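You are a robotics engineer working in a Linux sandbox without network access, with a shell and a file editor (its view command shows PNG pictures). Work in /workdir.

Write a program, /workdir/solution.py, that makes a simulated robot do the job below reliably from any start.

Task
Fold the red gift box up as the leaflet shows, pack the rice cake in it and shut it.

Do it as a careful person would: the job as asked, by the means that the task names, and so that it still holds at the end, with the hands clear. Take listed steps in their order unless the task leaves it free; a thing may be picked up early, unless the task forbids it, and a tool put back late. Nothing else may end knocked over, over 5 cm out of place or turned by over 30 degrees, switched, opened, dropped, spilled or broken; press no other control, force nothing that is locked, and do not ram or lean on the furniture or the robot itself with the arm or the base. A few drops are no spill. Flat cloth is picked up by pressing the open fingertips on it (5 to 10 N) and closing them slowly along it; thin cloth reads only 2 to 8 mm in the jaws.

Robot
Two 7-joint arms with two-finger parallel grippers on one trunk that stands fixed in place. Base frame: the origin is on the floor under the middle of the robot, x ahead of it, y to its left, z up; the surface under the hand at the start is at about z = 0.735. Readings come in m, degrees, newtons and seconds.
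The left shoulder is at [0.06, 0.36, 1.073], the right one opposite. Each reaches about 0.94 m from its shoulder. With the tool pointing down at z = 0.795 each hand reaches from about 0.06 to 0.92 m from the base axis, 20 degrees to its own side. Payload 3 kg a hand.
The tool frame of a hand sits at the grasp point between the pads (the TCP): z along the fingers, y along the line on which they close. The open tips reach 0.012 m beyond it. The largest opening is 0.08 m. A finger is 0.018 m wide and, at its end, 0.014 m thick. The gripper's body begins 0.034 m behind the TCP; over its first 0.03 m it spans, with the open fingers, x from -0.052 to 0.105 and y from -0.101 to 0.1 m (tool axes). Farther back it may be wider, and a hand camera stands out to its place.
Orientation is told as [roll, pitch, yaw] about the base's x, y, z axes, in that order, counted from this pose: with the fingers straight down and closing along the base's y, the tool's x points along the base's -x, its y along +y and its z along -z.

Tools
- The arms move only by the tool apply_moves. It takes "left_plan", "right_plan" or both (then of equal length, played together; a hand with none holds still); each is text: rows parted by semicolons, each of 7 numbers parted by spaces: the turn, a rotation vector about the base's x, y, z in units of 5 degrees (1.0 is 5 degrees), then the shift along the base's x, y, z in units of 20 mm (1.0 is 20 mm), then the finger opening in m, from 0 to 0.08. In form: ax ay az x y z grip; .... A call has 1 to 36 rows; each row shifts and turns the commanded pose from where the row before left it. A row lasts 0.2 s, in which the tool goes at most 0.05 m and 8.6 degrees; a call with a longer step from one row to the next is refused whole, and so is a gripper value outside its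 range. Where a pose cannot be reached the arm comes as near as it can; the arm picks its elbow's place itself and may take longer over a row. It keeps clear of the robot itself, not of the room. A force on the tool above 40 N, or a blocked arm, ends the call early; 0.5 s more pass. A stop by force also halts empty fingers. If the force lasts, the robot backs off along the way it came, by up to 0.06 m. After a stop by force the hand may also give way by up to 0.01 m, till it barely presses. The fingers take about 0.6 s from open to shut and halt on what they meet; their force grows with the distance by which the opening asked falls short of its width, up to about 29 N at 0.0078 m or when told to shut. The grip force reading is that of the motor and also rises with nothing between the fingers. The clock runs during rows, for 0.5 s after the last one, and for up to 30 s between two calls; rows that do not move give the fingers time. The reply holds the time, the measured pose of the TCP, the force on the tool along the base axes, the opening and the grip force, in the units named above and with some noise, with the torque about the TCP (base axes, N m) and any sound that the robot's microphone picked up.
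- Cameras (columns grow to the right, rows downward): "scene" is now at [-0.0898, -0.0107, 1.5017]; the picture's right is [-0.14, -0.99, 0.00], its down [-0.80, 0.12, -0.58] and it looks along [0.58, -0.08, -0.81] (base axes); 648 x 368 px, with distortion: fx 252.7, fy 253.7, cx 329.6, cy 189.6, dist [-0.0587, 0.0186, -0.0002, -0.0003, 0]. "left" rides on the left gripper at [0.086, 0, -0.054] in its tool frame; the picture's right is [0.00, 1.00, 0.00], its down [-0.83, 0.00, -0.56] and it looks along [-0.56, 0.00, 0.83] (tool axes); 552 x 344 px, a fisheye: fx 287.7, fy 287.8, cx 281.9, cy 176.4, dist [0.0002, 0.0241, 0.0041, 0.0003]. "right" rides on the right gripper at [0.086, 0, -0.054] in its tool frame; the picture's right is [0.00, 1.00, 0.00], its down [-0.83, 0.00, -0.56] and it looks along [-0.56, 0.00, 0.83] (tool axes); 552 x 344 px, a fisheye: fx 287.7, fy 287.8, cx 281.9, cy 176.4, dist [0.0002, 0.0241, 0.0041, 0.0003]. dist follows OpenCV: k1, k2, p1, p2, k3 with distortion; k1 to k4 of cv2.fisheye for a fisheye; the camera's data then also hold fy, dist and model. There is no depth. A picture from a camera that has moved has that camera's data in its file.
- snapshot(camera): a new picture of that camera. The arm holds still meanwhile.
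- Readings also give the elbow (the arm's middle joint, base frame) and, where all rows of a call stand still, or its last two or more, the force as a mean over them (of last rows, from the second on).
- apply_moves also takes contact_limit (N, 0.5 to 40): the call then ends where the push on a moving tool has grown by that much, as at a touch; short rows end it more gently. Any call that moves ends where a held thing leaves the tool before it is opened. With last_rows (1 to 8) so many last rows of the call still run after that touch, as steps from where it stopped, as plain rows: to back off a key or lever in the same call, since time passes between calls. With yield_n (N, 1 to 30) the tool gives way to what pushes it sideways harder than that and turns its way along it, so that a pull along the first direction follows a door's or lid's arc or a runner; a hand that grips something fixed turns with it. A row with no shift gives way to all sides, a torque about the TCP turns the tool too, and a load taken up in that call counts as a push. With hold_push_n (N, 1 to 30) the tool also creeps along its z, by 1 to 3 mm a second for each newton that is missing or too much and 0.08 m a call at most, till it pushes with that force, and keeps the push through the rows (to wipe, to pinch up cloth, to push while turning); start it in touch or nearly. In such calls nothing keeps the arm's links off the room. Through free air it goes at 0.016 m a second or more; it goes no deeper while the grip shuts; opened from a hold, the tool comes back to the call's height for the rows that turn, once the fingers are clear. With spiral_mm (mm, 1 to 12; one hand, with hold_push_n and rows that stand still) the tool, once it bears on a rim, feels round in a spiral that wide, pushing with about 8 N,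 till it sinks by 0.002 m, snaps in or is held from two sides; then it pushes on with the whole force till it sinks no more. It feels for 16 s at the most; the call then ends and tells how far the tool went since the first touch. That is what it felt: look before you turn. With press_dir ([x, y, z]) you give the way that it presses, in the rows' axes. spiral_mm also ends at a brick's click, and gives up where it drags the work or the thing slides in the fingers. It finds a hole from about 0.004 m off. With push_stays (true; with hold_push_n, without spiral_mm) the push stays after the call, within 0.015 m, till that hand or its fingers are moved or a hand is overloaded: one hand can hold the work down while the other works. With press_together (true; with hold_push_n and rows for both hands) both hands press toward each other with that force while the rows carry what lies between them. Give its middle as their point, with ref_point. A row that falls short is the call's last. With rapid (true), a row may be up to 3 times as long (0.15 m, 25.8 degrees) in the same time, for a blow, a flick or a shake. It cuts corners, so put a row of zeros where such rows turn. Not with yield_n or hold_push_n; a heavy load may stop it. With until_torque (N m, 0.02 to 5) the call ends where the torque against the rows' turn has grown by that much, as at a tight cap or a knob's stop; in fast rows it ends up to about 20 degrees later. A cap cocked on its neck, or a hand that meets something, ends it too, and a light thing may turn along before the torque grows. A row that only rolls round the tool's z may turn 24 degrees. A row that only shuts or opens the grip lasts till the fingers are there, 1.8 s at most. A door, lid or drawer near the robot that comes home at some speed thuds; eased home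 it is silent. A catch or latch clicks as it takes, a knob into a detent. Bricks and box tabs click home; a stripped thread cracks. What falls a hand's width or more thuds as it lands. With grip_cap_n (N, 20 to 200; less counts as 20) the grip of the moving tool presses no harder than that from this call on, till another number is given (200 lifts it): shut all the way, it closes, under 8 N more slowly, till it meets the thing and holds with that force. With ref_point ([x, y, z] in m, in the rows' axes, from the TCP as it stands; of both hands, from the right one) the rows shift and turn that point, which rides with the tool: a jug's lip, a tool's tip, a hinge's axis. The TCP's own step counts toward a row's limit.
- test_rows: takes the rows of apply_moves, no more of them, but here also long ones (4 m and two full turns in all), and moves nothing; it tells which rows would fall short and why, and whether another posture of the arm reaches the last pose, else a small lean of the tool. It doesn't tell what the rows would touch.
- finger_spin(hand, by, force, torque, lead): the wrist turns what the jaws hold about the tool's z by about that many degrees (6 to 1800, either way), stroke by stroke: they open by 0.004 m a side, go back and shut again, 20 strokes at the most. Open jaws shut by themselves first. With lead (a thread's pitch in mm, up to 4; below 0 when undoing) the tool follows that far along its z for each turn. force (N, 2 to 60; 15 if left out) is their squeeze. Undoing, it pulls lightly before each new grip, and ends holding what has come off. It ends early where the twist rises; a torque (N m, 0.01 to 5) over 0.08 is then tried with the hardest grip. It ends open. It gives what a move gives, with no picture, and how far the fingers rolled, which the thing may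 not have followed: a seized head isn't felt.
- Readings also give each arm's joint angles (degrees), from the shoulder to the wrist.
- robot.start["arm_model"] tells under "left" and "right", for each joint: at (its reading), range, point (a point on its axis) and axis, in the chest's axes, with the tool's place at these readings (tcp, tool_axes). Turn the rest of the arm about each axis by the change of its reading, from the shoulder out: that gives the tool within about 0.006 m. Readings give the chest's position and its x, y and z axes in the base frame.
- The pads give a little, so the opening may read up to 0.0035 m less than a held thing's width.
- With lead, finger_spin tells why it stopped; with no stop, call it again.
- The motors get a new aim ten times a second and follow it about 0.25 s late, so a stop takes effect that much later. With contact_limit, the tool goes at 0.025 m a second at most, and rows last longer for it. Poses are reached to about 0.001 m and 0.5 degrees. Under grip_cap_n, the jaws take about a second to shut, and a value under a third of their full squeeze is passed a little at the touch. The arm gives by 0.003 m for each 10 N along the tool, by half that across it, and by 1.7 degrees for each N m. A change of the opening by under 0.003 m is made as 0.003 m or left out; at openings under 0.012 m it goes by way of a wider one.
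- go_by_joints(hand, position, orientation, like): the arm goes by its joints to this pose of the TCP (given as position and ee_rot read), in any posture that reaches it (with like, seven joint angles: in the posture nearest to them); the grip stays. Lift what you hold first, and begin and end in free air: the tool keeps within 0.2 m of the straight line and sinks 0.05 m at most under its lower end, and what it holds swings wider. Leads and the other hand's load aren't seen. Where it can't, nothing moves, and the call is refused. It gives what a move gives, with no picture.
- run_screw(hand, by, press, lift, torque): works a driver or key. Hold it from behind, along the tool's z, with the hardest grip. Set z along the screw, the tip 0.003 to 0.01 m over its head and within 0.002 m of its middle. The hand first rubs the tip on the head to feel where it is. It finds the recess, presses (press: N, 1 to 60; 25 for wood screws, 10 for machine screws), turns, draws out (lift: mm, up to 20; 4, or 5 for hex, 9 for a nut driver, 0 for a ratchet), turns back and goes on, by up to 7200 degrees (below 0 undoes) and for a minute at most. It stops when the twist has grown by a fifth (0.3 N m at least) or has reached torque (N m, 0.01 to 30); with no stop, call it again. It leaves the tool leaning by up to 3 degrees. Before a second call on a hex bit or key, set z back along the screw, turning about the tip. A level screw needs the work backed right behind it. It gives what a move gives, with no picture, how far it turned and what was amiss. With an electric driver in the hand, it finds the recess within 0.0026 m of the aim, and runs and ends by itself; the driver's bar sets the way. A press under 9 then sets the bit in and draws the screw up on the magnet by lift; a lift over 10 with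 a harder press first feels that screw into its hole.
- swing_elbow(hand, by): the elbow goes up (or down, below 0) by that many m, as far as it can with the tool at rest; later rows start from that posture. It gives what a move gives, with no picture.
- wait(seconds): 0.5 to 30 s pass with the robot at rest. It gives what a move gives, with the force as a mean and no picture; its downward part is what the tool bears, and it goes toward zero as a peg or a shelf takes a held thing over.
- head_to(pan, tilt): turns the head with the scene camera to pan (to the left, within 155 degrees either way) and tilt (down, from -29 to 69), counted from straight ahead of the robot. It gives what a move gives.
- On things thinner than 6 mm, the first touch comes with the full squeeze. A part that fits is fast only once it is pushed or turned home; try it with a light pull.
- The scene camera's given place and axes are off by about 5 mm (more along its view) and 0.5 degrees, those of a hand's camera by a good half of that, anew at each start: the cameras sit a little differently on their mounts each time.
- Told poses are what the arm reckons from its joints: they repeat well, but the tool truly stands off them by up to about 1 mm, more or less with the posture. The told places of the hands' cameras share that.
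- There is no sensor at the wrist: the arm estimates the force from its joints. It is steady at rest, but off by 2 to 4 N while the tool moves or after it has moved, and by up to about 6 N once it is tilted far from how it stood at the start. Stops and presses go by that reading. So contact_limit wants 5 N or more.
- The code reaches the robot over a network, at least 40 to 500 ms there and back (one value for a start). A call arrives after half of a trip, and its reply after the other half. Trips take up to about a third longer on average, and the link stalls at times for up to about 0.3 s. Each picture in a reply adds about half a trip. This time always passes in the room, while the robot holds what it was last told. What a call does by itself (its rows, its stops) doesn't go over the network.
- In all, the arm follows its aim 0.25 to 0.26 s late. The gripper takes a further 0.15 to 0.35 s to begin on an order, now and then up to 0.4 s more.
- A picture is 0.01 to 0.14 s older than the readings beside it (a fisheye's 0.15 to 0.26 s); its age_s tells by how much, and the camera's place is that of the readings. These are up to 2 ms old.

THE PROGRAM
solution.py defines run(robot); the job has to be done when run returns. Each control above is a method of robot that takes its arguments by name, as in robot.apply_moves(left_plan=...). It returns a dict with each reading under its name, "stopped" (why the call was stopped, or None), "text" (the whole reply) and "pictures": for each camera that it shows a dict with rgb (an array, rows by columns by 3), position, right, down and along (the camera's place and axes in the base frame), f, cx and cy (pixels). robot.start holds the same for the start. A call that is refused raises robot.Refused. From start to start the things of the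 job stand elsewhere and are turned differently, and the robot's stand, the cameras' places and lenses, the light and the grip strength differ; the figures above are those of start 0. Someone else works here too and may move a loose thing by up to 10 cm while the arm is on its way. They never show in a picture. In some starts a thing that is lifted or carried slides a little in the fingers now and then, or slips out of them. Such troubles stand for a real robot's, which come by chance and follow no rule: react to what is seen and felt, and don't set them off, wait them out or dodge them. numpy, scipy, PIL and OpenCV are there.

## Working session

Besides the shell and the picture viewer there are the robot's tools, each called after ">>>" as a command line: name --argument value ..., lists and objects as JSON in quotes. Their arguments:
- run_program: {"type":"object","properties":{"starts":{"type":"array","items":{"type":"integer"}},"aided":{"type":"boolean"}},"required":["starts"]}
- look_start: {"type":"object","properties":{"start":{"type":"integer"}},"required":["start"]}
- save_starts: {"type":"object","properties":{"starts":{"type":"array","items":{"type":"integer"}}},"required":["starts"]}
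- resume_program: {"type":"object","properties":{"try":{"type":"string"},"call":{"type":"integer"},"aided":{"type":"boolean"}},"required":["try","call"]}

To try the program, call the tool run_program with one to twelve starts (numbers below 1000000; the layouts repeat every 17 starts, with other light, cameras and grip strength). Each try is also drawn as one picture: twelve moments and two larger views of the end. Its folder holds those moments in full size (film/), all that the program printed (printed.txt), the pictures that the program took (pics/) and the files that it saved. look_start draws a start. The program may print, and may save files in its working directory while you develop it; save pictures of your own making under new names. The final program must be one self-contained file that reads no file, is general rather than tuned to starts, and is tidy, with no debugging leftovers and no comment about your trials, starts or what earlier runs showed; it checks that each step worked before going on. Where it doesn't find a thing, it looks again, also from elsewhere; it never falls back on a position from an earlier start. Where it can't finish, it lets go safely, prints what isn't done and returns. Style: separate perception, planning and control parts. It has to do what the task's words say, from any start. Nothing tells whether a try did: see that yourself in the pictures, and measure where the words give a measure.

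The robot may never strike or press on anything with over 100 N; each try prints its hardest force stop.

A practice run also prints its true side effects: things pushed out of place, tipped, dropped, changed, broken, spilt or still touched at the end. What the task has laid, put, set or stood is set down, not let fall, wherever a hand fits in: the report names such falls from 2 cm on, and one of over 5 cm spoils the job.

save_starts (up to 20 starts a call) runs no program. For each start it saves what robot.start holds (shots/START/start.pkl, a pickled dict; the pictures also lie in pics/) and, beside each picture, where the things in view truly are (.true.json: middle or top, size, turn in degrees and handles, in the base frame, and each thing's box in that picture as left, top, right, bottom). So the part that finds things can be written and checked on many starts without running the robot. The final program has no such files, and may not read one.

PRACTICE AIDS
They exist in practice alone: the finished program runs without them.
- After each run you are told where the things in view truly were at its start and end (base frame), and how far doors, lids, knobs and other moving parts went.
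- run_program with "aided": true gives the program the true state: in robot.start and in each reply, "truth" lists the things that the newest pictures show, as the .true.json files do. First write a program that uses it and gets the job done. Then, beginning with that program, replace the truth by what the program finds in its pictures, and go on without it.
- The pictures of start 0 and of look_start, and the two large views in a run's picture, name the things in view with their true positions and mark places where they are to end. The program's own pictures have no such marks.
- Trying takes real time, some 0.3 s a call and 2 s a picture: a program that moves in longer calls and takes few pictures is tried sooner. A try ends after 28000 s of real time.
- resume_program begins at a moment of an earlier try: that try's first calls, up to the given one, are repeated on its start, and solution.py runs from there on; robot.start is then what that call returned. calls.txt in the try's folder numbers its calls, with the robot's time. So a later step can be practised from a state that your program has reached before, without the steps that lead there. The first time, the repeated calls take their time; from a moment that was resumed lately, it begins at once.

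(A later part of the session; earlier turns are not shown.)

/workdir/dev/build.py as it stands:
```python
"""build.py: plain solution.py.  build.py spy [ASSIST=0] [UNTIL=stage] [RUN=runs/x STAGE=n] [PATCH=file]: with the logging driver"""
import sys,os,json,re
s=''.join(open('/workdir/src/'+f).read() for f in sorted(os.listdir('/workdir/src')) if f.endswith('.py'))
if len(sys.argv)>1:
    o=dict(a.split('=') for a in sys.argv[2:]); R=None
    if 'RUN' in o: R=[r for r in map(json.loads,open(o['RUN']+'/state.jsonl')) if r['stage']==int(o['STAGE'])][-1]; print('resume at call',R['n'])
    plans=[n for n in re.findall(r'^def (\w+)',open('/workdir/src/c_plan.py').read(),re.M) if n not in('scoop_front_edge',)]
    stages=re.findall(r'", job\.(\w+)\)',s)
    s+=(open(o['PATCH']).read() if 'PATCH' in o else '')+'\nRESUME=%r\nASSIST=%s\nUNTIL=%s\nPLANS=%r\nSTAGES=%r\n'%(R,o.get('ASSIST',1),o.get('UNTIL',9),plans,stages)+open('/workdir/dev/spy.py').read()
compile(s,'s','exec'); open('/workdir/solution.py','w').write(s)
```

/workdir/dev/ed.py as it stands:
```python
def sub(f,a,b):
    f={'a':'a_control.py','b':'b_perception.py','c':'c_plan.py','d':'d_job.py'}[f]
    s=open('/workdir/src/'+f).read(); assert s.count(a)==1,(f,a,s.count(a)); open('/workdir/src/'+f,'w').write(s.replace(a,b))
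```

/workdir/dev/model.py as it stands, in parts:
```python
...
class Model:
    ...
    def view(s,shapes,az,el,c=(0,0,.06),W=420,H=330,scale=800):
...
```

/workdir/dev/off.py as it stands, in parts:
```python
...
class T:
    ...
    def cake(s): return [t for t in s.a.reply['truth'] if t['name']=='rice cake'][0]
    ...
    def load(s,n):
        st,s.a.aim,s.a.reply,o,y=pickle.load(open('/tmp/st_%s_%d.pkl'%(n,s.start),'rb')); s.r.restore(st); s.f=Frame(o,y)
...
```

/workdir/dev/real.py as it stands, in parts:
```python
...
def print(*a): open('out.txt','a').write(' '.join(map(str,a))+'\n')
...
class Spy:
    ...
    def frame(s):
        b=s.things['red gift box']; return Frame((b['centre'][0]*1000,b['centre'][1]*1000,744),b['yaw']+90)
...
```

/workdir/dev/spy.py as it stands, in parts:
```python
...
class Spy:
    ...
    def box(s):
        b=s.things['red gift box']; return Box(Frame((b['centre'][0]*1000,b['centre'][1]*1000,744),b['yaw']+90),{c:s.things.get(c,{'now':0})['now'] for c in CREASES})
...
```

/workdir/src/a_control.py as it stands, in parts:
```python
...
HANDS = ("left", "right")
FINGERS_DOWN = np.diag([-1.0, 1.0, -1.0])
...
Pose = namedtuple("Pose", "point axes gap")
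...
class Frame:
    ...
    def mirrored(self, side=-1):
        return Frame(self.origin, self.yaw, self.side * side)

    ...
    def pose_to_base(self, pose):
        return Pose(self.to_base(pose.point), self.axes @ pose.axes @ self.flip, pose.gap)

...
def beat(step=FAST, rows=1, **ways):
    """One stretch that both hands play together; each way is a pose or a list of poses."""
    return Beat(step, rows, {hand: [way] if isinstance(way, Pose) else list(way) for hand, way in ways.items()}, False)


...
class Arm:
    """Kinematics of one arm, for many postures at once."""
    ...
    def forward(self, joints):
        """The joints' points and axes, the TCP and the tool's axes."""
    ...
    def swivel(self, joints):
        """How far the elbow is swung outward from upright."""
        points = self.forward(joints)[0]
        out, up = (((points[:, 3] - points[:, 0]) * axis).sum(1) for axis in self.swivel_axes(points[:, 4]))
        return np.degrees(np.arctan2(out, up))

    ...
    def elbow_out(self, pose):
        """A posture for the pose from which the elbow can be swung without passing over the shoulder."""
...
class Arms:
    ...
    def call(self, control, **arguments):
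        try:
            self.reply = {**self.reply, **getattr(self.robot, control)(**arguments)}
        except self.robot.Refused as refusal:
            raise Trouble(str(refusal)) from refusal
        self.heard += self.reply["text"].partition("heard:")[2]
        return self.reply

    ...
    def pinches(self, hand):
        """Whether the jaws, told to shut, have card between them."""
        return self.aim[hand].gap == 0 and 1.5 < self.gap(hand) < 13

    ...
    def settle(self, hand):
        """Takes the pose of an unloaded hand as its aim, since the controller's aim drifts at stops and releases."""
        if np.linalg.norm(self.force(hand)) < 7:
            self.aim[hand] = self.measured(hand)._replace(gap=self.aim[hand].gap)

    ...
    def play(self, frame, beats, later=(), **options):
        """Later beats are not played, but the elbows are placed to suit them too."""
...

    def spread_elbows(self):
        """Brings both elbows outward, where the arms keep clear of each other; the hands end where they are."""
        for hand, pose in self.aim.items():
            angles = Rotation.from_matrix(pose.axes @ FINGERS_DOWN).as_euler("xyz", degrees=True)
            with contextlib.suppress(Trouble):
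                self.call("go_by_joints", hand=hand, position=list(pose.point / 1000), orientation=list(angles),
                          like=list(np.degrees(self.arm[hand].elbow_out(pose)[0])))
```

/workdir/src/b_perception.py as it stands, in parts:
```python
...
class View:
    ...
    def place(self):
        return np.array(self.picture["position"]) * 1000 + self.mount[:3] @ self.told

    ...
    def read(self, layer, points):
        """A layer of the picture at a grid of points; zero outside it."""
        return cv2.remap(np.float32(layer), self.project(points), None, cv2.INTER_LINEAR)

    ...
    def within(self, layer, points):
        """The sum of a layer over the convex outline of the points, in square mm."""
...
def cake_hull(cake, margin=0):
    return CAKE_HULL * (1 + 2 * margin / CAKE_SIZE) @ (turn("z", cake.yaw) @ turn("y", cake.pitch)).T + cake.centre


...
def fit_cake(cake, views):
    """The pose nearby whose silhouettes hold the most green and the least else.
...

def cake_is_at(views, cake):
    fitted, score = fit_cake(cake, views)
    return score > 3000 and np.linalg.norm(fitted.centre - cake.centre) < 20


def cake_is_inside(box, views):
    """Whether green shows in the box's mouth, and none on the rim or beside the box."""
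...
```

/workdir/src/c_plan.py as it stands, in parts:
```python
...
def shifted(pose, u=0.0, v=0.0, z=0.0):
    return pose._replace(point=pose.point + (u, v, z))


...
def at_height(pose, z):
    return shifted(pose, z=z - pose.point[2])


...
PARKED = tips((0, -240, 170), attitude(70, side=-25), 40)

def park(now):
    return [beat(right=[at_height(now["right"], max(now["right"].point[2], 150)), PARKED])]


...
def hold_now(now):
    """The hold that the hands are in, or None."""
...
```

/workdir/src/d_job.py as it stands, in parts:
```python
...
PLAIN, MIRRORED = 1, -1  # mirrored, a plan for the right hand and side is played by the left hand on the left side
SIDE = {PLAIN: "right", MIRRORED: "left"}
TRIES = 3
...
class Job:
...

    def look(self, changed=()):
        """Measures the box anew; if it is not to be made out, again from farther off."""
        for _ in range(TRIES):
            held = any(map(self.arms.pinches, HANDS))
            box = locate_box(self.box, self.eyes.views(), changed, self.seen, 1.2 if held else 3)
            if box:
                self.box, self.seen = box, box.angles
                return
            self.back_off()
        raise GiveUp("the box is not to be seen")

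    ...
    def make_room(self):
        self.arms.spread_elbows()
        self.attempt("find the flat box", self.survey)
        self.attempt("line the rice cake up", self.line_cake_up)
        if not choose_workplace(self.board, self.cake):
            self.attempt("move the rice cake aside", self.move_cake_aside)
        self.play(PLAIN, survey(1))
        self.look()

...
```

View /tmp/a.png

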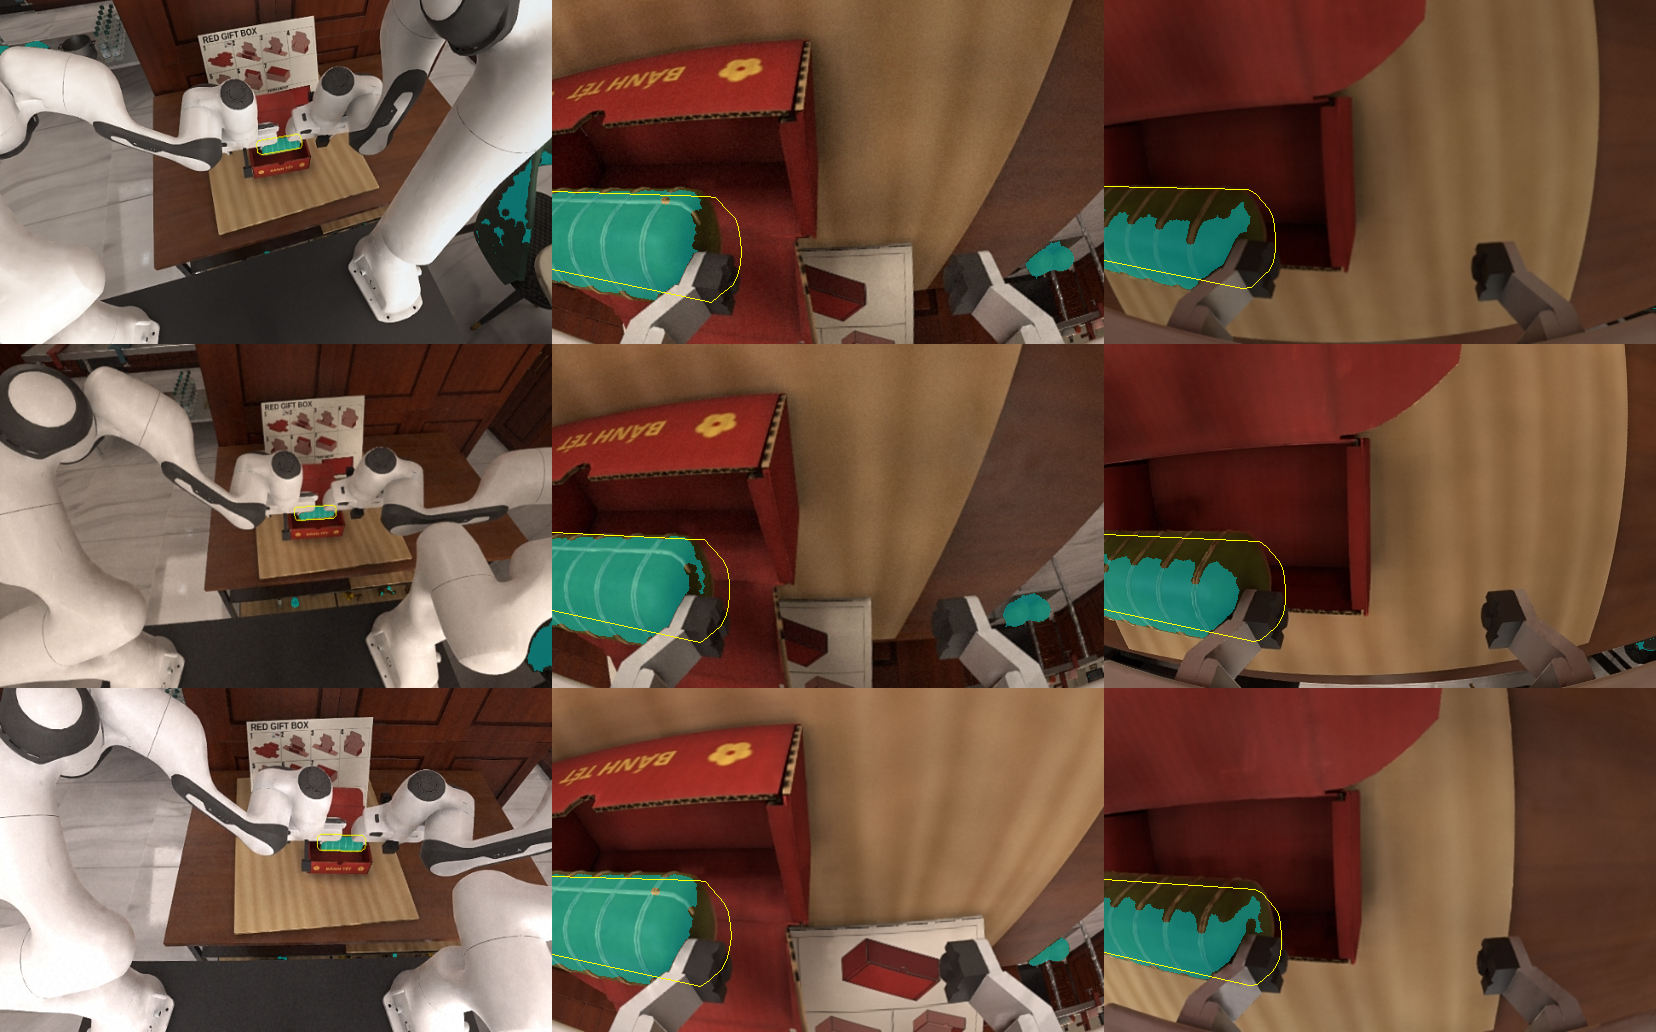

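```bash
cd /workdir && export OMP_NUM_THREADS=1 OPENBLAS_NUM_THREADS=1 && cat > dev/sw3.py <<'E'
import sys,json,pickle,glob
exec(open('src/a_control.py').read())
np.set_printoptions(precision=0,suppress=True,linewidth=200)
st=pickle.load(open('shots/0/start.pkl','rb'))
arms={h:Arm(st,h) for h in HANDS}
for run in sys.argv[1:]:
    if not glob.glob(run+'/log.jsonl'): continue
    L=[json.loads(l) for l in open(run+'/log.jsonl')]
    names={}
    for l in open(run+'/out.txt'):
        w=l.split()
        if w and w[0].isdigit(): names[int(w[0])]=w[1]
    for r in L:
        k=names.get(r['n'],'')
        if not k.startswith(('park','leave_side')): continue
        h=HANDS['~' not in k]; a=arms[h]; q=np.radians([r[h+'_joint angles']])
        if a.swivel(q)[0]>8 and q[0,1]>0 and q[0,5]>0: continue
        _,_,p,R=a.forward(q); g=a.elbow_out(Pose(p[0],R[0],0)); P=a.forward(q+np.linspace(0,1,20)[:,None]*(g-q))[2]-p
        print(run[5:],r['n'],k,np.degrees(q[0]),'sw%.0f'%a.swivel(q)[0],'->',np.degrees(g[0]),'dev',P.min(0),P.max(0))
E
python3 dev/sw3.py runs/090_* runs/065_* runs/046_* | awk '{c[$1]++; if (c[$1]<=3) print}' | cut -c1-200
```

```text
090_start510 125 park [ 58. -73. -85. 155. -55.  63. -43.] sw73 -> [-144.   24.  125.  159.    7.   41.  -89.] dev [ -88. -157.  -96.] [  2.   0. 161.]
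090_start510 135 leave_side [ 59. -69. -85. 154. -53.  60. -43.] sw69 -> [-141.   24.  122.  158.    7.   41.  -87.] dev [ -80. -150.  -93.] [  3.   0. 158.]
090_start510 170 leave_side [ 61. -74. -86. 152. -56.  64. -42.] sw74 -> [-139.   23.  120.  157.    7.   41.  -88.] dev [ -79. -151.  -89.] [  1.   0. 180.]
090_start512 143 leave_side~ [ 99.   2. -67. 143.  48.  32. -81.] sw-2 -> [-59.  21.  88. 147.   4.  22. -50.] dev [ -30.    0. -100.] [ 1. 41.  0.]
090_start513 111 park [ 59. -73. -85. 153. -54.  65. -45.] sw73 -> [-143.   24.  123.  157.    6.   43.  -90.] dev [ -84. -152.  -92.] [  1.   0. 168.]
090_start513 119 leave_side [ 59. -69. -85. 153. -52.  61. -46.] sw69 -> [-141.   23.  120.  157.    6.   42.  -89.] dev [ -79. -147.  -89.] [  2.   0. 163.]
090_start513 129 leave_side [ 60. -64. -85. 152. -48.  58. -49.] sw64 -> [-137.   23.  117.  155.    6.   42.  -89.] dev [ -70. -137.  -85.] [  3.   0. 152.]
090_start517 149 leave_side [-68.   5.  72. 141.  33.  40. -90.] sw4 -> [-84.  21.  86. 143.   7.  34. -71.] dev [ -4.  -1. -10.] [0. 0. 0.]
090_start525 179 park [ 38. -25. -64. 156.   3.  44. -90.] sw22 -> [-144.   23.  119.  155.    6.   45.  -93.] dev [ -66.  -59. -102.] [ 0. 10. 10.]
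090_start525 209 park [ 53. -55. -83. 152. -38.  54. -60.] sw55 -> [-143.   23.  118.  155.    5.   45.  -92.] dev [ -74. -122.  -87.] [  1.   0. 116.]
090_start525 227 park [ 54. -51. -82. 153. -35.  52. -63.] sw51 -> [-142.   23.  117.  155.    5.   45.  -93.] dev [ -71. -117.  -87.] [  2.   0. 104.]
046_start105 88 park [ 44. -26. -68. 155.  -1.  44. -88.] sw25 -> [-140.   23.  117.  155.    5.   44.  -93.] dev [-63. -65. -98.] [ 0.  7. 17.]
046_start105 97 leave_side [ 59. -80. -86. 149. -59.  71. -44.] sw81 -> [-138.   22.  115.  154.    6.   44.  -92.] dev [ -79. -145.  -76.] [  0.   0. 220.]
046_start105 107 leave_side [ 61. -77. -86. 148. -57.  70. -46.] sw78 -> [-135.   22.  112.  152.    5.   44.  -92.] dev [ -71. -140.  -71.] [  0.   0. 220.]
```

```bash
cd /workdir && export OMP_NUM_THREADS=1 OPENBLAS_NUM_THREADS=1 && python3 - <<'E'
exec(open('/workdir/dev/ed.py').read())
sub('a','''    def spread_elbows(self):
        """Brings both elbows outward, where the arms keep clear of each other; the hands end where they are."""
        for hand, pose in self.aim.items():
            angles = Rotation.from_matrix(pose.axes @ FINGERS_DOWN).as_euler("xyz", degrees=True)
            with contextlib.suppress(Trouble):
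                self.call("go_by_joints", hand=hand, position=list(pose.point / 1000), orientation=list(angles),
                          like=list(np.degrees(self.arm[hand].elbow_out(pose)[0])))
''','''    def is_cramped(self, hand):
        """Whether the elbow has turned inward, or the shoulder or the wrist has flipped."""
        joints = self.joints(hand)
        return self.arm[hand].swivel(joints)[0] < 6 or min(joints[0, 1], joints[0, 5]) < 0

    def spread_elbow(self, hand, pose):
        """Goes to the pose with the elbow outward, where the arms keep clear of each other."""
        arm, angles = self.arm[hand], Rotation.from_matrix(pose.axes @ FINGERS_DOWN).as_euler("xyz", degrees=True)
        with contextlib.suppress(Trouble):
            if abs(arm.swivel(self.joints(hand))[0]) > 15:
                self.call("swing_elbow", hand=hand, by=0.3)
            self.call("go_by_joints", hand=hand, position=list(pose.point / 1000), orientation=list(angles),
                      like=list(np.degrees(arm.elbow_out(pose)[0])))
        self.settle(hand)
''')
sub('d','''        self.arms.spread_elbows()
''','''        for hand in HANDS:
            self.arms.spread_elbow(hand, self.arms.aim[hand])
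''')
sub('d','''    def look(self, changed=()):
''','''    def mend_postures(self):
        """An idle arm that has got into a cramped posture takes up a roomy one on the way down to its parking place."""
        for side, hand in SIDE.items():
            now = self.now(side)
            idle = now["right"].point[2] > 70 and not self.arms.pinches(hand) and not hold_now(self.now(PLAIN))
            if idle and self.arms.is_cramped(hand):
                with contextlib.suppress(Trouble):
                    self.play(side, park(now, 120))
                    self.arms.spread_elbow(hand, self.box.frame.mirrored(side).pose_to_base(PARKED))

    def look(self, changed=()):
''')
sub('d','''        for _ in range(TRIES):
            try:
                if step(*arguments):
''','''        for _ in range(TRIES):
            if self.board:
                self.mend_postures()
            try:
                if step(*arguments):
''')
sub('c','''def park(now):
    return [beat(right=[at_height(now["right"], max(now["right"].point[2], 150)), PARKED])]
''','''def park(now, higher=0):
    return [beat(right=[at_height(now["right"], max(now["right"].point[2], 150)), shifted(PARKED, z=higher)])]
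''')
sub('b','''def cake_is_at(views, cake):
    fitted, score = fit_cake(cake, views)
    return score > 3000 and np.linalg.norm(fitted.centre - cake.centre) < 20
''','''def cake_is_at(views, cake):
    """Whether green fills the cake's outline, but for what the fingers hide and what lies in shadow."""
    hull = cake_hull(cake)
    green = sum(view.within(view.leaf, hull) for view in views)
    return green > 0.33 * sum(view.within(np.ones_like(view.leaf), hull) for view in views)
''')
E
python3 dev/wrap.py
cat > dev/sw4.py <<'E'
import sys,json,pickle,glob
exec(open('src/a_control.py').read())
np.set_printoptions(precision=0,suppress=True,linewidth=200)
st=pickle.load(open('shots/0/start.pkl','rb'))
arms={h:Arm(st,h) for h in HANDS}
for run in sys.argv[1:]:
    if not glob.glob(run+'/log.jsonl'): continue
    L=[json.loads(l) for l in open(run+'/log.jsonl')]
    names={}
    for l in open(run+'/out.txt'):
        w=l.split()
        if w and w[0].isdigit(): names[int(w[0])]=w[1]
    o=[]
    for r in L:
        k=names.get(r['n'],'')
        if not k: continue
        for h in HANDS:
            q=np.radians([r[h+'_joint angles']]); f=(arms[h].swivel(q)[0]<6)*'i'+(q[0,1]<0)*'s'+(q[0,5]<0)*'w' if 0 else 'i'*int(arms[h].swivel(q)[0]<6)+'s'*int(q[0,1]<0)+'w'*int(q[0,5]<0)
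            if f and r[h+'_position'][2]>.814: o.append('%d %s %s:%s'%(r['n'],k[:12],h[0],f))
    print(run[5:],len(o),'; '.join(o[:6]))
E
python3 dev/sw4.py runs/090_* runs/065_* runs/046_* | cut -c1-200; grep -n "def \|class " dev/model.py | head -50
```

```text
090_start510 53 72 fold_back_wa r:i; 76 take_front_w r:is; 77 carry r:is; 81 fold_ear r:i; 85 fold_ear r:i; 89 raise_side r:is
090_start512 38 80 let_go_front l:i; 84 fold_ear~ l:i; 88 fold_ear~ l:i; 92 set_gap~ l:i; 96 retake_lid~ l:i; 97 raise_side~ l:i
090_start513 54 58 fold_back_wa r:i; 62 take_front_w r:is; 63 carry r:is; 67 fold_ear r:i; 71 fold_ear r:i; 75 raise_side r:s
090_start514 0 
090_start516 0 
090_start517 1 149 leave_side r:i
090_start518 0 
090_start520 0 
090_start522 0 
090_start523 0 
090_start525 21 173 carry_cake+c r:isw; 177 carry_cake+r r:s; 178 clear_off r:s; 179 park r:s; 180 park~ r:s; 188 take_lid~ r:s
090_start526 0 
065_start307 0 
065_start308 11 40 take_front_w l:w; 41 draw_back l:w; 42 step_aside l:w; 46 take_front_w l:w; 47 draw_back l:w; 48 step_aside l:w
065_start309 0 
065_start310 0 
065_start311 0 
065_start312 0 
065_start313 0 
065_start314 0 
065_start315 0 
065_start316 0 
065_start317 0 
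065_start321 0 
046_start102 6 61 fold_back_wa r:i; 65 take_front_w r:is; 66 carry r:is; 70 fold_ear r:i; 74 fold_ear r:i; 78 raise_side r:i
046_start103 0 
046_start105 58 36 fold_back_wa r:i; 40 take_front_w r:is; 41 carry r:is; 45 fold_ear r:i; 49 fold_ear r:i; 53 raise_side r:is
046_start106 0 
046_start107 0 
046_start109 0 
046_start110 0 
046_start112 0 
046_start114 0 
046_start116 0 
046_start117 0 
046_start118 0 
8:def V(a): return ' '.join('%.6f'%v for v in np.ravel(a))
9:def prism(poly,z0,z1): return [(x,y,z) for x,y in poly for z in (z0,z1)]
10:def rectp(u0,u1,v0,v1): return [(u0,v0),(u1,v0),(u1,v1),(u0,v1)]
11:def panels():
30:def cyl(r,z0,z1,n=12): return [(r*np.cos(a),r*np.sin(a),z) for a in np.arange(n)*2*np.pi/n for z in (z0,z1)]
31:def boxv(x,y,z): return [(a,b,c) for a in x for b in y for c in z]
37:def finger(s):
41:class Refused(Exception): pass
42:class Model:
44:    def __init__(s,start=0,mu=0.45,my=1.5,seed=0,noise=0.0,arms=True,imp="0.95 0.99",heavy=3,ref=0.005,muf=float(__import__('os').environ.get('MUF',1.0)),place=None):
55:        def mesh(n,v): s.mesh[n]=np.array(v,float)/1000; return n
56:        def body(n):
99:    def coords(s,h,p,R,prev):
102:    def creases(s,dt):
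118:    def force(s,h):
121:    def advance(s,t,path=None,limit=None):
141:    def pose(s,h):
143:    def capsules(s,h):
146:    def track(s):
169:    def apply_moves(s,left_plan=None,right_plan=None,contact_limit=None,**kw):
195:    def go_by_joints(s,hand,position,orientation,like):
204:    def swing_elbow(s,hand,by):
212:    def wait(s,seconds): s.log={}; s.advance(seconds); return s.reply(None)
213:    def snapshot(s,camera): s.log={}; s.d.time+=0.1; r=s.reply(None); r['pictures']={camera:{'rgb':np.zeros((4,4,3),np.uint8)}}; return r
214:    def head_to(s,**k): s.d.time+=1; return s.reply(None)
215:    def reply(s,stop):
226:    def shapes(s):
231:    def view(s,shapes,az,el,c=(0,0,.06),W=420,H=330,scale=800):
250:    def state(s): return copy.deepcopy({k:getattr(s,k) for k in('d','mx','mn','creep','latched','cmd','gap','q','off')})
251:    def restore(s,st):
```

```bash
cd /workdir && export OMP_NUM_THREADS=1 OPENBLAS_NUM_THREADS=1 && cp -r src dev/src_bak7 && (time NOISE=1 python3 dev/job.py 2 2>&1 | tail -5 | cut -c1-250) 2>&1 | head -8; python3 dev/build.py spy ASSIST=0
```

```text
The box is folded, packed and shut.
== 2 t=375 [ 452. -160.] F=87 B=88 Lid=93 T=86 [':Ltip+/core=3 Ltip-/core=2', 'take_wings+wings_in+crease_lid:B/cake=2', 'take_ridge+lower_lid+tuck_in+press_lid~:B/cake=1']

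real	0m47.393s
user	0m47.214s
sys	0m0.083s
```

>>> run_program --starts '[510,512,513,525,308,613,617,621,623,626,612,619]' --aided true

```text
start 510: the program ran to its end; ended at 521 s after 268 calls; force stops 0; side effects: none; picture: runs/091_start510/film.png
truly, at the start (base frame, m): red gift box middle [0.386, -0.191, 0.745], turned -89.0 degrees; rice cake middle [0.488, 0.083, 0.765], turned -3.0 degrees; red gift box inside top [0.39, -0.191, 0.747], turned -89.0 degrees; red gift box right inner wall middle [0.39, -0.384, 0.745], turned to -0.0 degrees (shut 90.0, open 0.0); red gift box right wall top middle [0.389, -0.352, 0.745], turned to -0.0 degrees (shut 90.0, open 0.0); red gift box right outer wall middle [0.388, -0.319, 0.745], turned to 0.0 degrees (shut 90.0, open 0.0); red gift box right back ear middle [0.462, -0.305, 0.745], turned to 0.0 degrees (shut 90.0, open 0.0); red gift box right front ear middle [0.314, -0.308, 0.745], turned to -0.0 degrees (shut 90.0, open 0.0); red gift box right lid wing middle [0.538, -0.297, 0.745], turned to 0.0 degrees (shut 90.0, open 0.0); red gift box back wall middle [0.462, -0.19, 0.745], turned to -0.0 degrees (shut 90.0, open 0.0); red gift box front wall middle [0.31, -0.193, 0.745], turned to 0.0 degrees (shut 90.0, open 0.0); red gift box lid middle [0.536, -0.188, 0.745], turned to -0.0 degrees (shut 90.0, open 0.0); gift box work board middle [0.571, -0.188, 0.739], turned -89.0 degrees; red gift box tuck flap middle [0.607, -0.187, 0.745], turned to -0.0 degrees (shut 90.0, open 0.0); gift box leaflet middle [0.749, -0.184, 0.877], turned -89.0 degrees; red gift box left back ear middle [0.458, -0.075, 0.745], turned to 0.0 degrees (shut 90.0, open 0.0)
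truly, at the end (base frame, m): red gift box left wall top middle [0.464, -0.066, 0.805], turned to 82.8 degrees (shut 90.0, open 0.0); red gift box right wall top middle [0.457, -0.257, 0.805], turned to 88.2 degrees (shut 90.0, open 0.0); red gift box left outer wall middle [0.464, -0.063, 0.775], turned to 89.6 degrees (shut 90.0, open 0.0); red gift box right outer wall middle [0.457, -0.26, 0.775], turned to 89.5 degrees (shut 90.0, open 0.0); red gift box left inner wall middle [0.464, -0.07, 0.777], turned to 96.4 degrees (shut 90.0, open 0.0); red gift box right inner wall middle [0.457, -0.253, 0.776], turned to 91.1 degrees (shut 90.0, open 0.0); red gift box lid middle [0.462, -0.162, 0.803], turned to 91.5 degrees (shut 90.0, open 0.0); red gift box front wall middle [0.414, -0.16, 0.775], turned to 89.5 degrees (shut 90.0, open 0.0); gift box work board middle [0.571, -0.188, 0.739], turned -89.0 degrees; gift box leaflet middle [0.75, -0.184, 0.877], turned -89.0 degrees
truly, parts that move: red gift box right inner wall turns from 90 (shut) to 0 (open) degrees: -0 at the start, -0 to 109 on the way, 91.1 at the end; red gift box right wall top turns from 90 (shut) to 0 (open) degrees: -0 at the start, -0 to 92.2 on the way, 88.2 at the end; red gift box right outer wall turns from 90 (shut) to 0 (open) degrees: 0 at the start, 0 to 90.3 on the way, 89.5 at the end; red gift box right back ear turns from 90 (shut) to 0 (open) degrees: 0 at the start, -0.1 to 89.8 on the way, 89.4 at the end; red gift box right front ear turns from 90 (shut) to 0 (open) degrees: -0 at the start, -0 to 89.8 on the way, 89.4 at the end; red gift box right lid wing turns from 90 (shut) to 0 (open) degrees: 0 at the start, -0.8 to 105.9 on the way, 88.9 at the end; red gift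 box back wall turns from 90 (shut) to 0 (open) degrees: -0 at the start, -0 to 98.3 on the way, 89.7 at the end; red gift box front wall turns from 90 (shut) to 0 (open) degrees: 0 at the start, -0.7 to 89.5 on the way, 89.5 at the end
The box is folded, packed and shut.

start 512: the program ran to its end; ended at 516 s after 254 calls; force stops 0; side effects: none; picture: runs/091_start512/film.png
truly, at the start (base frame, m): red gift box middle [0.37, -0.021, 0.745], turned -90.0 degrees; rice cake middle [0.546, 0.253, 0.765], turned -139.0 degrees; red gift box inside top [0.374, -0.021, 0.747], turned -90.0 degrees; red gift box right lid wing middle [0.52, -0.128, 0.745], turned to 0.0 degrees (shut 90.0, open 0.0); red gift box right back ear middle [0.445, -0.135, 0.745], turned to 0.0 degrees (shut 90.0, open 0.0); gift box leaflet middle [0.734, -0.019, 0.877], turned -90.0 degrees; red gift box lid middle [0.521, -0.02, 0.745], turned to -0.0 degrees (shut 90.0, open 0.0); red gift box tuck flap middle [0.591, -0.02, 0.745], turned to -0.0 degrees (shut 90.0, open 0.0); gift box work board middle [0.555, -0.02, 0.739], turned -90.0 degrees; red gift box right wall top middle [0.371, -0.181, 0.745], turned to -0.0 degrees (shut 90.0, open 0.0); red gift box right outer wall middle [0.37, -0.149, 0.745], turned to 0.0 degrees (shut 90.0, open 0.0); red gift box back wall middle [0.446, -0.02, 0.745], turned to -0.0 degrees (shut 90.0, open 0.0); red gift box right inner wall middle [0.371, -0.213, 0.745], turned to -0.0 degrees (shut 90.0, open 0.0); red gift box right front ear middle [0.296, -0.136, 0.745], turned to -0.0 degrees (shut 90.0, open 0.0); red gift box left lid wing middle [0.52, 0.088, 0.745], turned to 0.0 degrees (shut 90.0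, open 0.0); red gift box left back ear middle [0.444, 0.095, 0.745], turned to 0.0 degrees (shut 90.0, open 0.0)
truly, at the end (base frame, m): red gift box right wall top middle [0.462, -0.258, 0.805], turned to 85.8 degrees (shut 90.0, open 0.0); red gift box left wall top middle [0.461, -0.067, 0.805], turned to 83.7 degrees (shut 90.0, open 0.0); red gift box right outer wall middle [0.462, -0.261, 0.775], turned to 89.5 degrees (shut 90.0, open 0.0); red gift box left outer wall middle [0.461, -0.064, 0.775], turned to 89.6 degrees (shut 90.0, open 0.0); red gift box right inner wall middle [0.462, -0.254, 0.776], turned to 93.5 degrees (shut 90.0, open 0.0); red gift box left lid wing middle [0.463, -0.075, 0.782], turned to 88.9 degrees (shut 90.0, open 0.0); red gift box left inner wall middle [0.461, -0.071, 0.776], turned to 95.6 degrees (shut 90.0, open 0.0); gift box work board middle [0.555, -0.02, 0.739], turned -90.0 degrees; red gift box lid middle [0.463, -0.163, 0.803], turned to 91.5 degrees (shut 90.0, open 0.0); red gift box front wall middle [0.415, -0.163, 0.775], turned to 89.5 degrees (shut 90.0, open 0.0); gift box leaflet middle [0.734, -0.019, 0.877], turned -90.0 degrees
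truly, parts that move: red gift box right lid wing turns from 90 (shut) to 0 (open) degrees: 0 at the start, -1.5 to 109 on the way, 88.9 at the end; red gift box right back ear turns from 90 (shut) to 0 (open) degrees: 0 at the start, -0.1 to 89.8 on the way, 89.4 at the end; red gift box lid turns from 90 (shut) to 0 (open) degrees: -0 at the start, -51.6 to 91.5 on the way, 91.5 at the end; red gift box tuck flap turns from 90 (shut) to 0 (open) degrees: -0 at the start, -0 to 126.6 on the way, 88 at the end; red gift box right wall top turns from 90 (shut) to 0 (open) degrees: -0 at the start, -0 to 92.2 on the way, 85.8 at the end; red gift box right outer wall turns from 90 (shut) to 0 (open) degrees: 0 at the start, 0 to 90.4 on the way, 89.5 at the end; red gift box back wall turns from 90 (shut) to 0 (open) degrees: -0 at the start, -0 to 98.2 on the way, 89.8 at the end; red gift box right inner wall turns from 90 (shut) to 0 (open) degrees: -0 at the start, -0.2 to 111.2 on the way, 93.5 at the end
Trying to fold the right double wall: it has not worked yet.
The box is folded, packed and shut.

start 513: the program ran to its end; ended at 455 s after 253 calls; force stops 0; side effects: none; picture: runs/091_start513/film.png
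truly, at the start (base frame, m): red gift box middle [0.409, -0.23, 0.745], turned -88.0 degrees; rice cake middle [0.55, 0.029, 0.765], turned -34.0 degrees; red gift box inside top [0.413, -0.23, 0.747], turned -88.0 degrees; red gift box right inner wall middle [0.415, -0.423, 0.745], turned to -0.0 degrees (shut 90.0, open 0.0); red gift box right wall top middle [0.414, -0.391, 0.745], turned to -0.0 degrees (shut 90.0, open 0.0); red gift box right outer wall middle [0.413, -0.358, 0.745], turned to 0.0 degrees (shut 90.0, open 0.0); red gift box right back ear middle [0.487, -0.343, 0.745], turned to 0.0 degrees (shut 90.0, open 0.0); red gift box right front ear middle [0.338, -0.347, 0.745], turned to -0.0 degrees (shut 90.0, open 0.0); red gift box right lid wing middle [0.562, -0.334, 0.745], turned to 0.0 degrees (shut 90.0, open 0.0); red gift box left inner wall middle [0.404, -0.037, 0.745], turned to -0.0 degrees (shut 90.0, open 0.0); red gift box left wall top middle [0.405, -0.069, 0.745], turned to -0.0 degrees (shut 90.0, open 0.0); red gift box left back ear middle [0.48, -0.113, 0.745], turned to 0.0 degrees (shut 90.0, open 0.0); red gift box left outer wall middle [0.405, -0.102, 0.745], turned to 0.0 degrees (shut 90.0, open 0.0); red gift box back wall middle [0.485, -0.228, 0.745], turned to -0.0 degrees (shut 90.0, open 0.0); red gift box left lid wing middle [0.556, -0.117, 0.745], turned to 0.0 degrees (shut 90.0, open 0.0); red gift box front wall middle [0.333, -0.232, 0.745], turned to 0.0 degrees (shut 90.0, open 0.0)
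truly, at the end (base frame, m): red gift box left wall top middle [0.445, -0.078, 0.805], turned to 85.1 degrees (shut 90.0, open 0.0); red gift box right wall top middle [0.451, -0.268, 0.804], turned to 89.2 degrees (shut 90.0, open 0.0); red gift box right outer wall middle [0.451, -0.272, 0.775], turned to 89.5 degrees (shut 90.0, open 0.0); red gift box left outer wall middle [0.445, -0.075, 0.775], turned to 89.5 degrees (shut 90.0, open 0.0); red gift box left inner wall middle [0.445, -0.082, 0.776], turned to 94.2 degrees (shut 90.0, open 0.0); red gift box right inner wall middle [0.45, -0.264, 0.776], turned to 90.1 degrees (shut 90.0, open 0.0); red gift box lid middle [0.449, -0.173, 0.803], turned to 91.5 degrees (shut 90.0, open 0.0); red gift box front wall middle [0.401, -0.174, 0.775], turned to 89.5 degrees (shut 90.0, open 0.0); gift box work board middle [0.594, -0.225, 0.739], turned -88.0 degrees; gift box leaflet middle [0.773, -0.22, 0.877], turned -88.0 degrees
truly, parts that move: red gift box right inner wall turns from 90 (shut) to 0 (open) degrees: -0 at the start, -0 to 110.2 on the way, 90.1 at the end; red gift box right wall top turns from 90 (shut) to 0 (open) degrees: -0 at the start, -0 to 92.4 on the way, 89.2 at the end; red gift box right outer wall turns from 90 (shut) to 0 (open) degrees: 0 at the start, 0 to 90.4 on the way, 89.5 at the end; red gift box right back ear turns from 90 (shut) to 0 (open) degrees: 0 at the start, -0.1 to 89.8 on the way, 89.4 at the end; red gift box right front ear turns from 90 (shut) to 0 (open) degrees: -0 at the start, -0 to 89.8 on the way, 89.4 at the end; red gift box right lid wing turns from 90 (shut) to 0 (open) degrees: 0 at the start, -0.4 to 105.5 on the way, 88.9 at the end; red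 gift box left inner wall turns from 90 (shut) to 0 (open) degrees: -0 at the start, -0 to 109.9 on the way, 94.2 at the end; red gift box left wall top turns from 90 (shut) to 0 (open) degrees: -0 at the start, -0.3 to 98.1 on the way, 85.1 at the end
Trying to fold the right double wall: it has not worked yet.
The box is folded, packed and shut.

start 525: the program ran to its end; ended at 536 s after 246 calls; force stops 0; side effects: none; picture: runs/091_start525/film.png
truly, at the start (base frame, m): red gift box middle [0.364, -0.133, 0.745], turned -88.0 degrees; rice cake middle [0.507, 0.112, 0.765], turned 130.0 degrees; red gift box inside top [0.368, -0.132, 0.747], turned -88.0 degrees; red gift box right back ear middle [0.442, -0.245, 0.745], turned to 0.0 degrees (shut 90.0, open 0.0); red gift box right lid wing middle [0.517, -0.236, 0.745], turned to 0.0 degrees (shut 90.0, open 0.0); red gift box right wall top middle [0.369, -0.293, 0.745], turned to -0.0 degrees (shut 90.0, open 0.0); red gift box right inner wall middle [0.37, -0.325, 0.745], turned to -0.0 degrees (shut 90.0, open 0.0); red gift box right outer wall middle [0.368, -0.261, 0.745], turned to 0.0 degrees (shut 90.0, open 0.0); red gift box back wall middle [0.44, -0.13, 0.745], turned to -0.0 degrees (shut 90.0, open 0.0); red gift box lid middle [0.514, -0.128, 0.745], turned to -0.0 degrees (shut 90.0, open 0.0); red gift box right front ear middle [0.293, -0.25, 0.745], turned to -0.0 degrees (shut 90.0, open 0.0); gift box work board middle [0.549, -0.127, 0.739], turned -88.0 degrees; red gift box left lid wing middle [0.51, -0.02, 0.745], turned to 0.0 degrees (shut 90.0, open 0.0); red gift box tuck flap middle [0.585, -0.126, 0.745], turned to -0.0 degrees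 (shut 90.0, open 0.0); red gift box left back ear middle [0.434, -0.015, 0.745], turned to 0.0 degrees (shut 90.0, open 0.0); gift box leaflet middle [0.727, -0.121, 0.877], turned -88.0 degrees
truly, at the end (base frame, m): red gift box left wall top middle [0.437, -0.105, 0.805], turned to 84.0 degrees (shut 90.0, open 0.0); red gift box right wall top middle [0.436, -0.295, 0.805], turned to 86.1 degrees (shut 90.0, open 0.0); red gift box left outer wall middle [0.437, -0.102, 0.775], turned to 89.5 degrees (shut 90.0, open 0.0); red gift box right outer wall middle [0.436, -0.299, 0.775], turned to 89.5 degrees (shut 90.0, open 0.0); red gift box left inner wall middle [0.437, -0.109, 0.776], turned to 95.3 degrees (shut 90.0, open 0.0); red gift box right inner wall middle [0.436, -0.292, 0.776], turned to 93.2 degrees (shut 90.0, open 0.0); red gift box lid middle [0.438, -0.2, 0.803], turned to 91.5 degrees (shut 90.0, open 0.0); gift box work board middle [0.549, -0.127, 0.739], turned -88.0 degrees; red gift box tuck flap middle [0.393, -0.2, 0.776], turned to 88.0 degrees (shut 90.0, open 0.0); red gift box front wall middle [0.39, -0.2, 0.775], turned to 89.5 degrees (shut 90.0, open 0.0); gift box leaflet middle [0.727, -0.121, 0.877], turned -88.0 degrees
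truly, parts that move: red gift box right back ear turns from 90 (shut) to 0 (open) degrees: 0 at the start, -0.1 to 89.6 on the way, 89.4 at the end; red gift box right lid wing turns from 90 (shut) to 0 (open) degrees: 0 at the start, -0.6 to 104.8 on the way, 88.9 at the end; red gift box right wall top turns from 90 (shut) to 0 (open) degrees: -0 at the start, -0 to 92 on the way, 86.1 at the end; red gift box right inner wall turns from 90 (shut) to 0 (open) degrees: -0 at the start, -0 to 110.8 on the way, 93.2 at the end; red gift box right outer wall turns from 90 (shut) to 0 (open) degrees: 0 at the start, 0 to 90.2 on the way, 89.5 at the end; red gift box back wall turns from 90 (shut) to 0 (open) degrees: -0 at the start, -0 to 97.9 on the way, 89.6 at the end; red gift box lid turns from 90 (shut) to 0 (open) degrees: -0 at the start, -51.3 to 91.5 on the way, 91.5 at the end; red gift box right front ear turns from 90 (shut) to 0 (open) degrees: -0 at the start, -0 to 89.6 on the way, 89.4 at the end
The box is folded, packed and shut.

start 308: the program ran to its end; ended at 428 s after 243 calls; force stops 0; side effects: none; picture: runs/091_start308/film.png
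truly, at the start (base frame, m): red gift box middle [0.37, -0.021, 0.745], turned -90.0 degrees; rice cake middle [0.546, 0.253, 0.765], turned -139.0 degrees; red gift box inside top [0.374, -0.021, 0.747], turned -90.0 degrees; red gift box right lid wing middle [0.52, -0.128, 0.745], turned to 0.0 degrees (shut 90.0, open 0.0); red gift box right back ear middle [0.445, -0.135, 0.745], turned to 0.0 degrees (shut 90.0, open 0.0); red gift box lid middle [0.521, -0.02, 0.745], turned to -0.0 degrees (shut 90.0, open 0.0); gift box leaflet middle [0.734, -0.019, 0.877], turned -90.0 degrees; red gift box tuck flap middle [0.591, -0.02, 0.745], turned to -0.0 degrees (shut 90.0, open 0.0); gift box work board middle [0.555, -0.02, 0.739], turned -90.0 degrees; red gift box back wall middle [0.446, -0.02, 0.745], turned to -0.0 degrees (shut 90.0, open 0.0); red gift box right outer wall middle [0.37, -0.149, 0.745], turned to 0.0 degrees (shut 90.0, open 0.0); red gift box right wall top middle [0.371, -0.181, 0.745], turned to -0.0 degrees (shut 90.0, open 0.0); red gift box right inner wall middle [0.371, -0.213, 0.745], turned to -0.0 degrees (shut 90.0, open 0.0); red gift box left lid wing middle [0.52, 0.088, 0.745], turned to 0.0 degrees (shut 90.0, open 0.0); red gift box left inner wall middle [0.369, 0.172, 0.745], turned to -0.0 degrees (shut 90.0, open 0.0); red gift box left back ear middle [0.444, 0.095, 0.745], turned to 0.0 degrees (shut 90.0, open 0.0)
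truly, at the end (base frame, m): red gift box right wall top middle [0.452, -0.259, 0.805], turned to 86.7 degrees (shut 90.0, open 0.0); red gift box left wall top middle [0.451, -0.068, 0.805], turned to 82.8 degrees (shut 90.0, open 0.0); red gift box right outer wall middle [0.452, -0.262, 0.775], turned to 89.5 degrees (shut 90.0, open 0.0); red gift box left outer wall middle [0.451, -0.065, 0.775], turned to 89.6 degrees (shut 90.0, open 0.0); red gift box left lid wing middle [0.453, -0.076, 0.782], turned to 88.9 degrees (shut 90.0, open 0.0); red gift box left inner wall middle [0.451, -0.072, 0.777], turned to 96.4 degrees (shut 90.0, open 0.0); red gift box right inner wall middle [0.452, -0.255, 0.776], turned to 92.6 degrees (shut 90.0, open 0.0); gift box work board middle [0.555, -0.02, 0.739], turned -90.0 degrees; red gift box lid middle [0.453, -0.164, 0.803], turned to 91.5 degrees (shut 90.0, open 0.0); red gift box front wall middle [0.405, -0.164, 0.775], turned to 89.5 degrees (shut 90.0, open 0.0); gift box leaflet middle [0.734, -0.019, 0.877], turned -90.0 degrees
truly, parts that move: red gift box right lid wing turns from 90 (shut) to 0 (open) degrees: 0 at the start, -1 to 110.5 on the way, 88.9 at the end; red gift box right back ear turns from 90 (shut) to 0 (open) degrees: 0 at the start, -0.1 to 89.8 on the way, 89.4 at the end; red gift box lid turns from 90 (shut) to 0 (open) degrees: -0 at the start, -51.3 to 91.5 on the way, 91.5 at the end; red gift box tuck flap turns from 90 (shut) to 0 (open) degrees: -0 at the start, -1.5 to 123.7 on the way, 88 at the end; red gift box back wall turns from 90 (shut) to 0 (open) degrees: -0 at the start, -0 to 98.1 on the way, 89.7 at the end; red gift box right outer wall turns from 90 (shut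) to 0 (open) degrees: 0 at the start, 0 to 90.4 on the way, 89.5 at the end; red gift box right wall top turns from 90 (shut) to 0 (open) degrees: -0 at the start, -0 to 92.1 on the way, 86.7 at the end; red gift box right inner wall turns from 90 (shut) to 0 (open) degrees: -0 at the start, -0 to 109.9 on the way, 92.6 at the end
The box is folded, packed and shut.

start 613: the program ran to its end; ended at 569 s after 250 calls; force stops 0; side effects: none; picture: runs/091_start613/film.png
truly, at the start (base frame, m): red gift box middle [0.425, -0.085, 0.745], turned -91.0 degrees; rice cake middle [0.563, 0.227, 0.761], turned 50.0 degrees; red gift box inside top [0.429, -0.085, 0.747], turned -91.0 degrees; red gift box right lid wing middle [0.574, -0.195, 0.745], turned to 0.0 degrees (shut 90.0, open 0.0); red gift box right back ear middle [0.499, -0.201, 0.745], turned to 0.0 degrees (shut 90.0, open 0.0); red gift box lid middle [0.576, -0.086, 0.745], turned to -0.0 degrees (shut 90.0, open 0.0); red gift box back wall middle [0.501, -0.086, 0.745], turned to -0.0 degrees (shut 90.0, open 0.0); gift box leaflet middle [0.789, -0.089, 0.877], turned -91.0 degrees; red gift box right outer wall middle [0.424, -0.213, 0.745], turned to 0.0 degrees (shut 90.0, open 0.0); gift box work board middle [0.61, -0.087, 0.739], turned -91.0 degrees; red gift box tuck flap middle [0.646, -0.087, 0.745], turned to -0.0 degrees (shut 90.0, open 0.0); red gift box right wall top middle [0.424, -0.246, 0.745], turned to -0.0 degrees (shut 90.0, open 0.0); red gift box right inner wall middle [0.423, -0.278, 0.745], turned to -0.0 degrees (shut 90.0, open 0.0); red gift box left lid wing middle [0.576, 0.022, 0.745], turned to 0.0 degrees (shut 90.0, open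 0.0); red gift box left inner wall middle [0.427, 0.108, 0.745], turned to -0.0 degrees (shut 90.0, open 0.0); red gift box left back ear middle [0.501, 0.029, 0.745], turned to 0.0 degrees (shut 90.0, open 0.0)
truly, at the end (base frame, m): red gift box right wall top middle [0.474, -0.25, 0.805], turned to 83.4 degrees (shut 90.0, open 0.0); red gift box left wall top middle [0.468, -0.059, 0.805], turned to 88.6 degrees (shut 90.0, open 0.0); red gift box right outer wall middle [0.474, -0.253, 0.775], turned to 89.6 degrees (shut 90.0, open 0.0); red gift box left outer wall middle [0.468, -0.056, 0.775], turned to 89.5 degrees (shut 90.0, open 0.0); red gift box right inner wall middle [0.474, -0.246, 0.777], turned to 95.8 degrees (shut 90.0, open 0.0); red gift box left inner wall middle [0.468, -0.063, 0.776], turned to 90.7 degrees (shut 90.0, open 0.0); red gift box lid middle [0.472, -0.154, 0.803], turned to 91.5 degrees (shut 90.0, open 0.0); red gift box front wall middle [0.424, -0.156, 0.775], turned to 89.6 degrees (shut 90.0, open 0.0); gift box work board middle [0.611, -0.087, 0.739], turned -91.0 degrees; gift box leaflet middle [0.789, -0.089, 0.877], turned -91.0 degrees
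truly, parts that move: red gift box right lid wing turns from 90 (shut) to 0 (open) degrees: 0 at the start, -0.9 to 107 on the way, 88.9 at the end; red gift box right back ear turns from 90 (shut) to 0 (open) degrees: 0 at the start, -0.2 to 89.8 on the way, 89.4 at the end; red gift box lid turns from 90 (shut) to 0 (open) degrees: -0 at the start, -51.5 to 91.5 on the way, 91.5 at the end; red gift box back wall turns from 90 (shut) to 0 (open) degrees: -0 at the start, -0 to 96.8 on the way, 89.7 at the end; red gift box right outer wall turns from 90 (shut) to 0 (open) degrees: 0 at the start, 0 to 90.4 on the way, 89.6 at the end; red gift box tuck flap turns from 90 (shut) to 0 (open) degrees: -0 at the start, -1.5 to 125.1 on the way, 88 at the end; red gift box right wall top turns from 90 (shut) to 0 (open) degrees: -0 at the start, -0 to 92.2 on the way, 83.4 at the end; red gift box right inner wall turns from 90 (shut) to 0 (open) degrees: -0 at the start, -0.2 to 110.6 on the way, 95.8 at the end
Trying to fold the right double wall: it has not worked yet.
The box is folded, packed and shut.

start 617: the program ran to its end; ended at 431 s after 243 calls; force stops 0; side effects: none; picture: runs/091_start617/film.png
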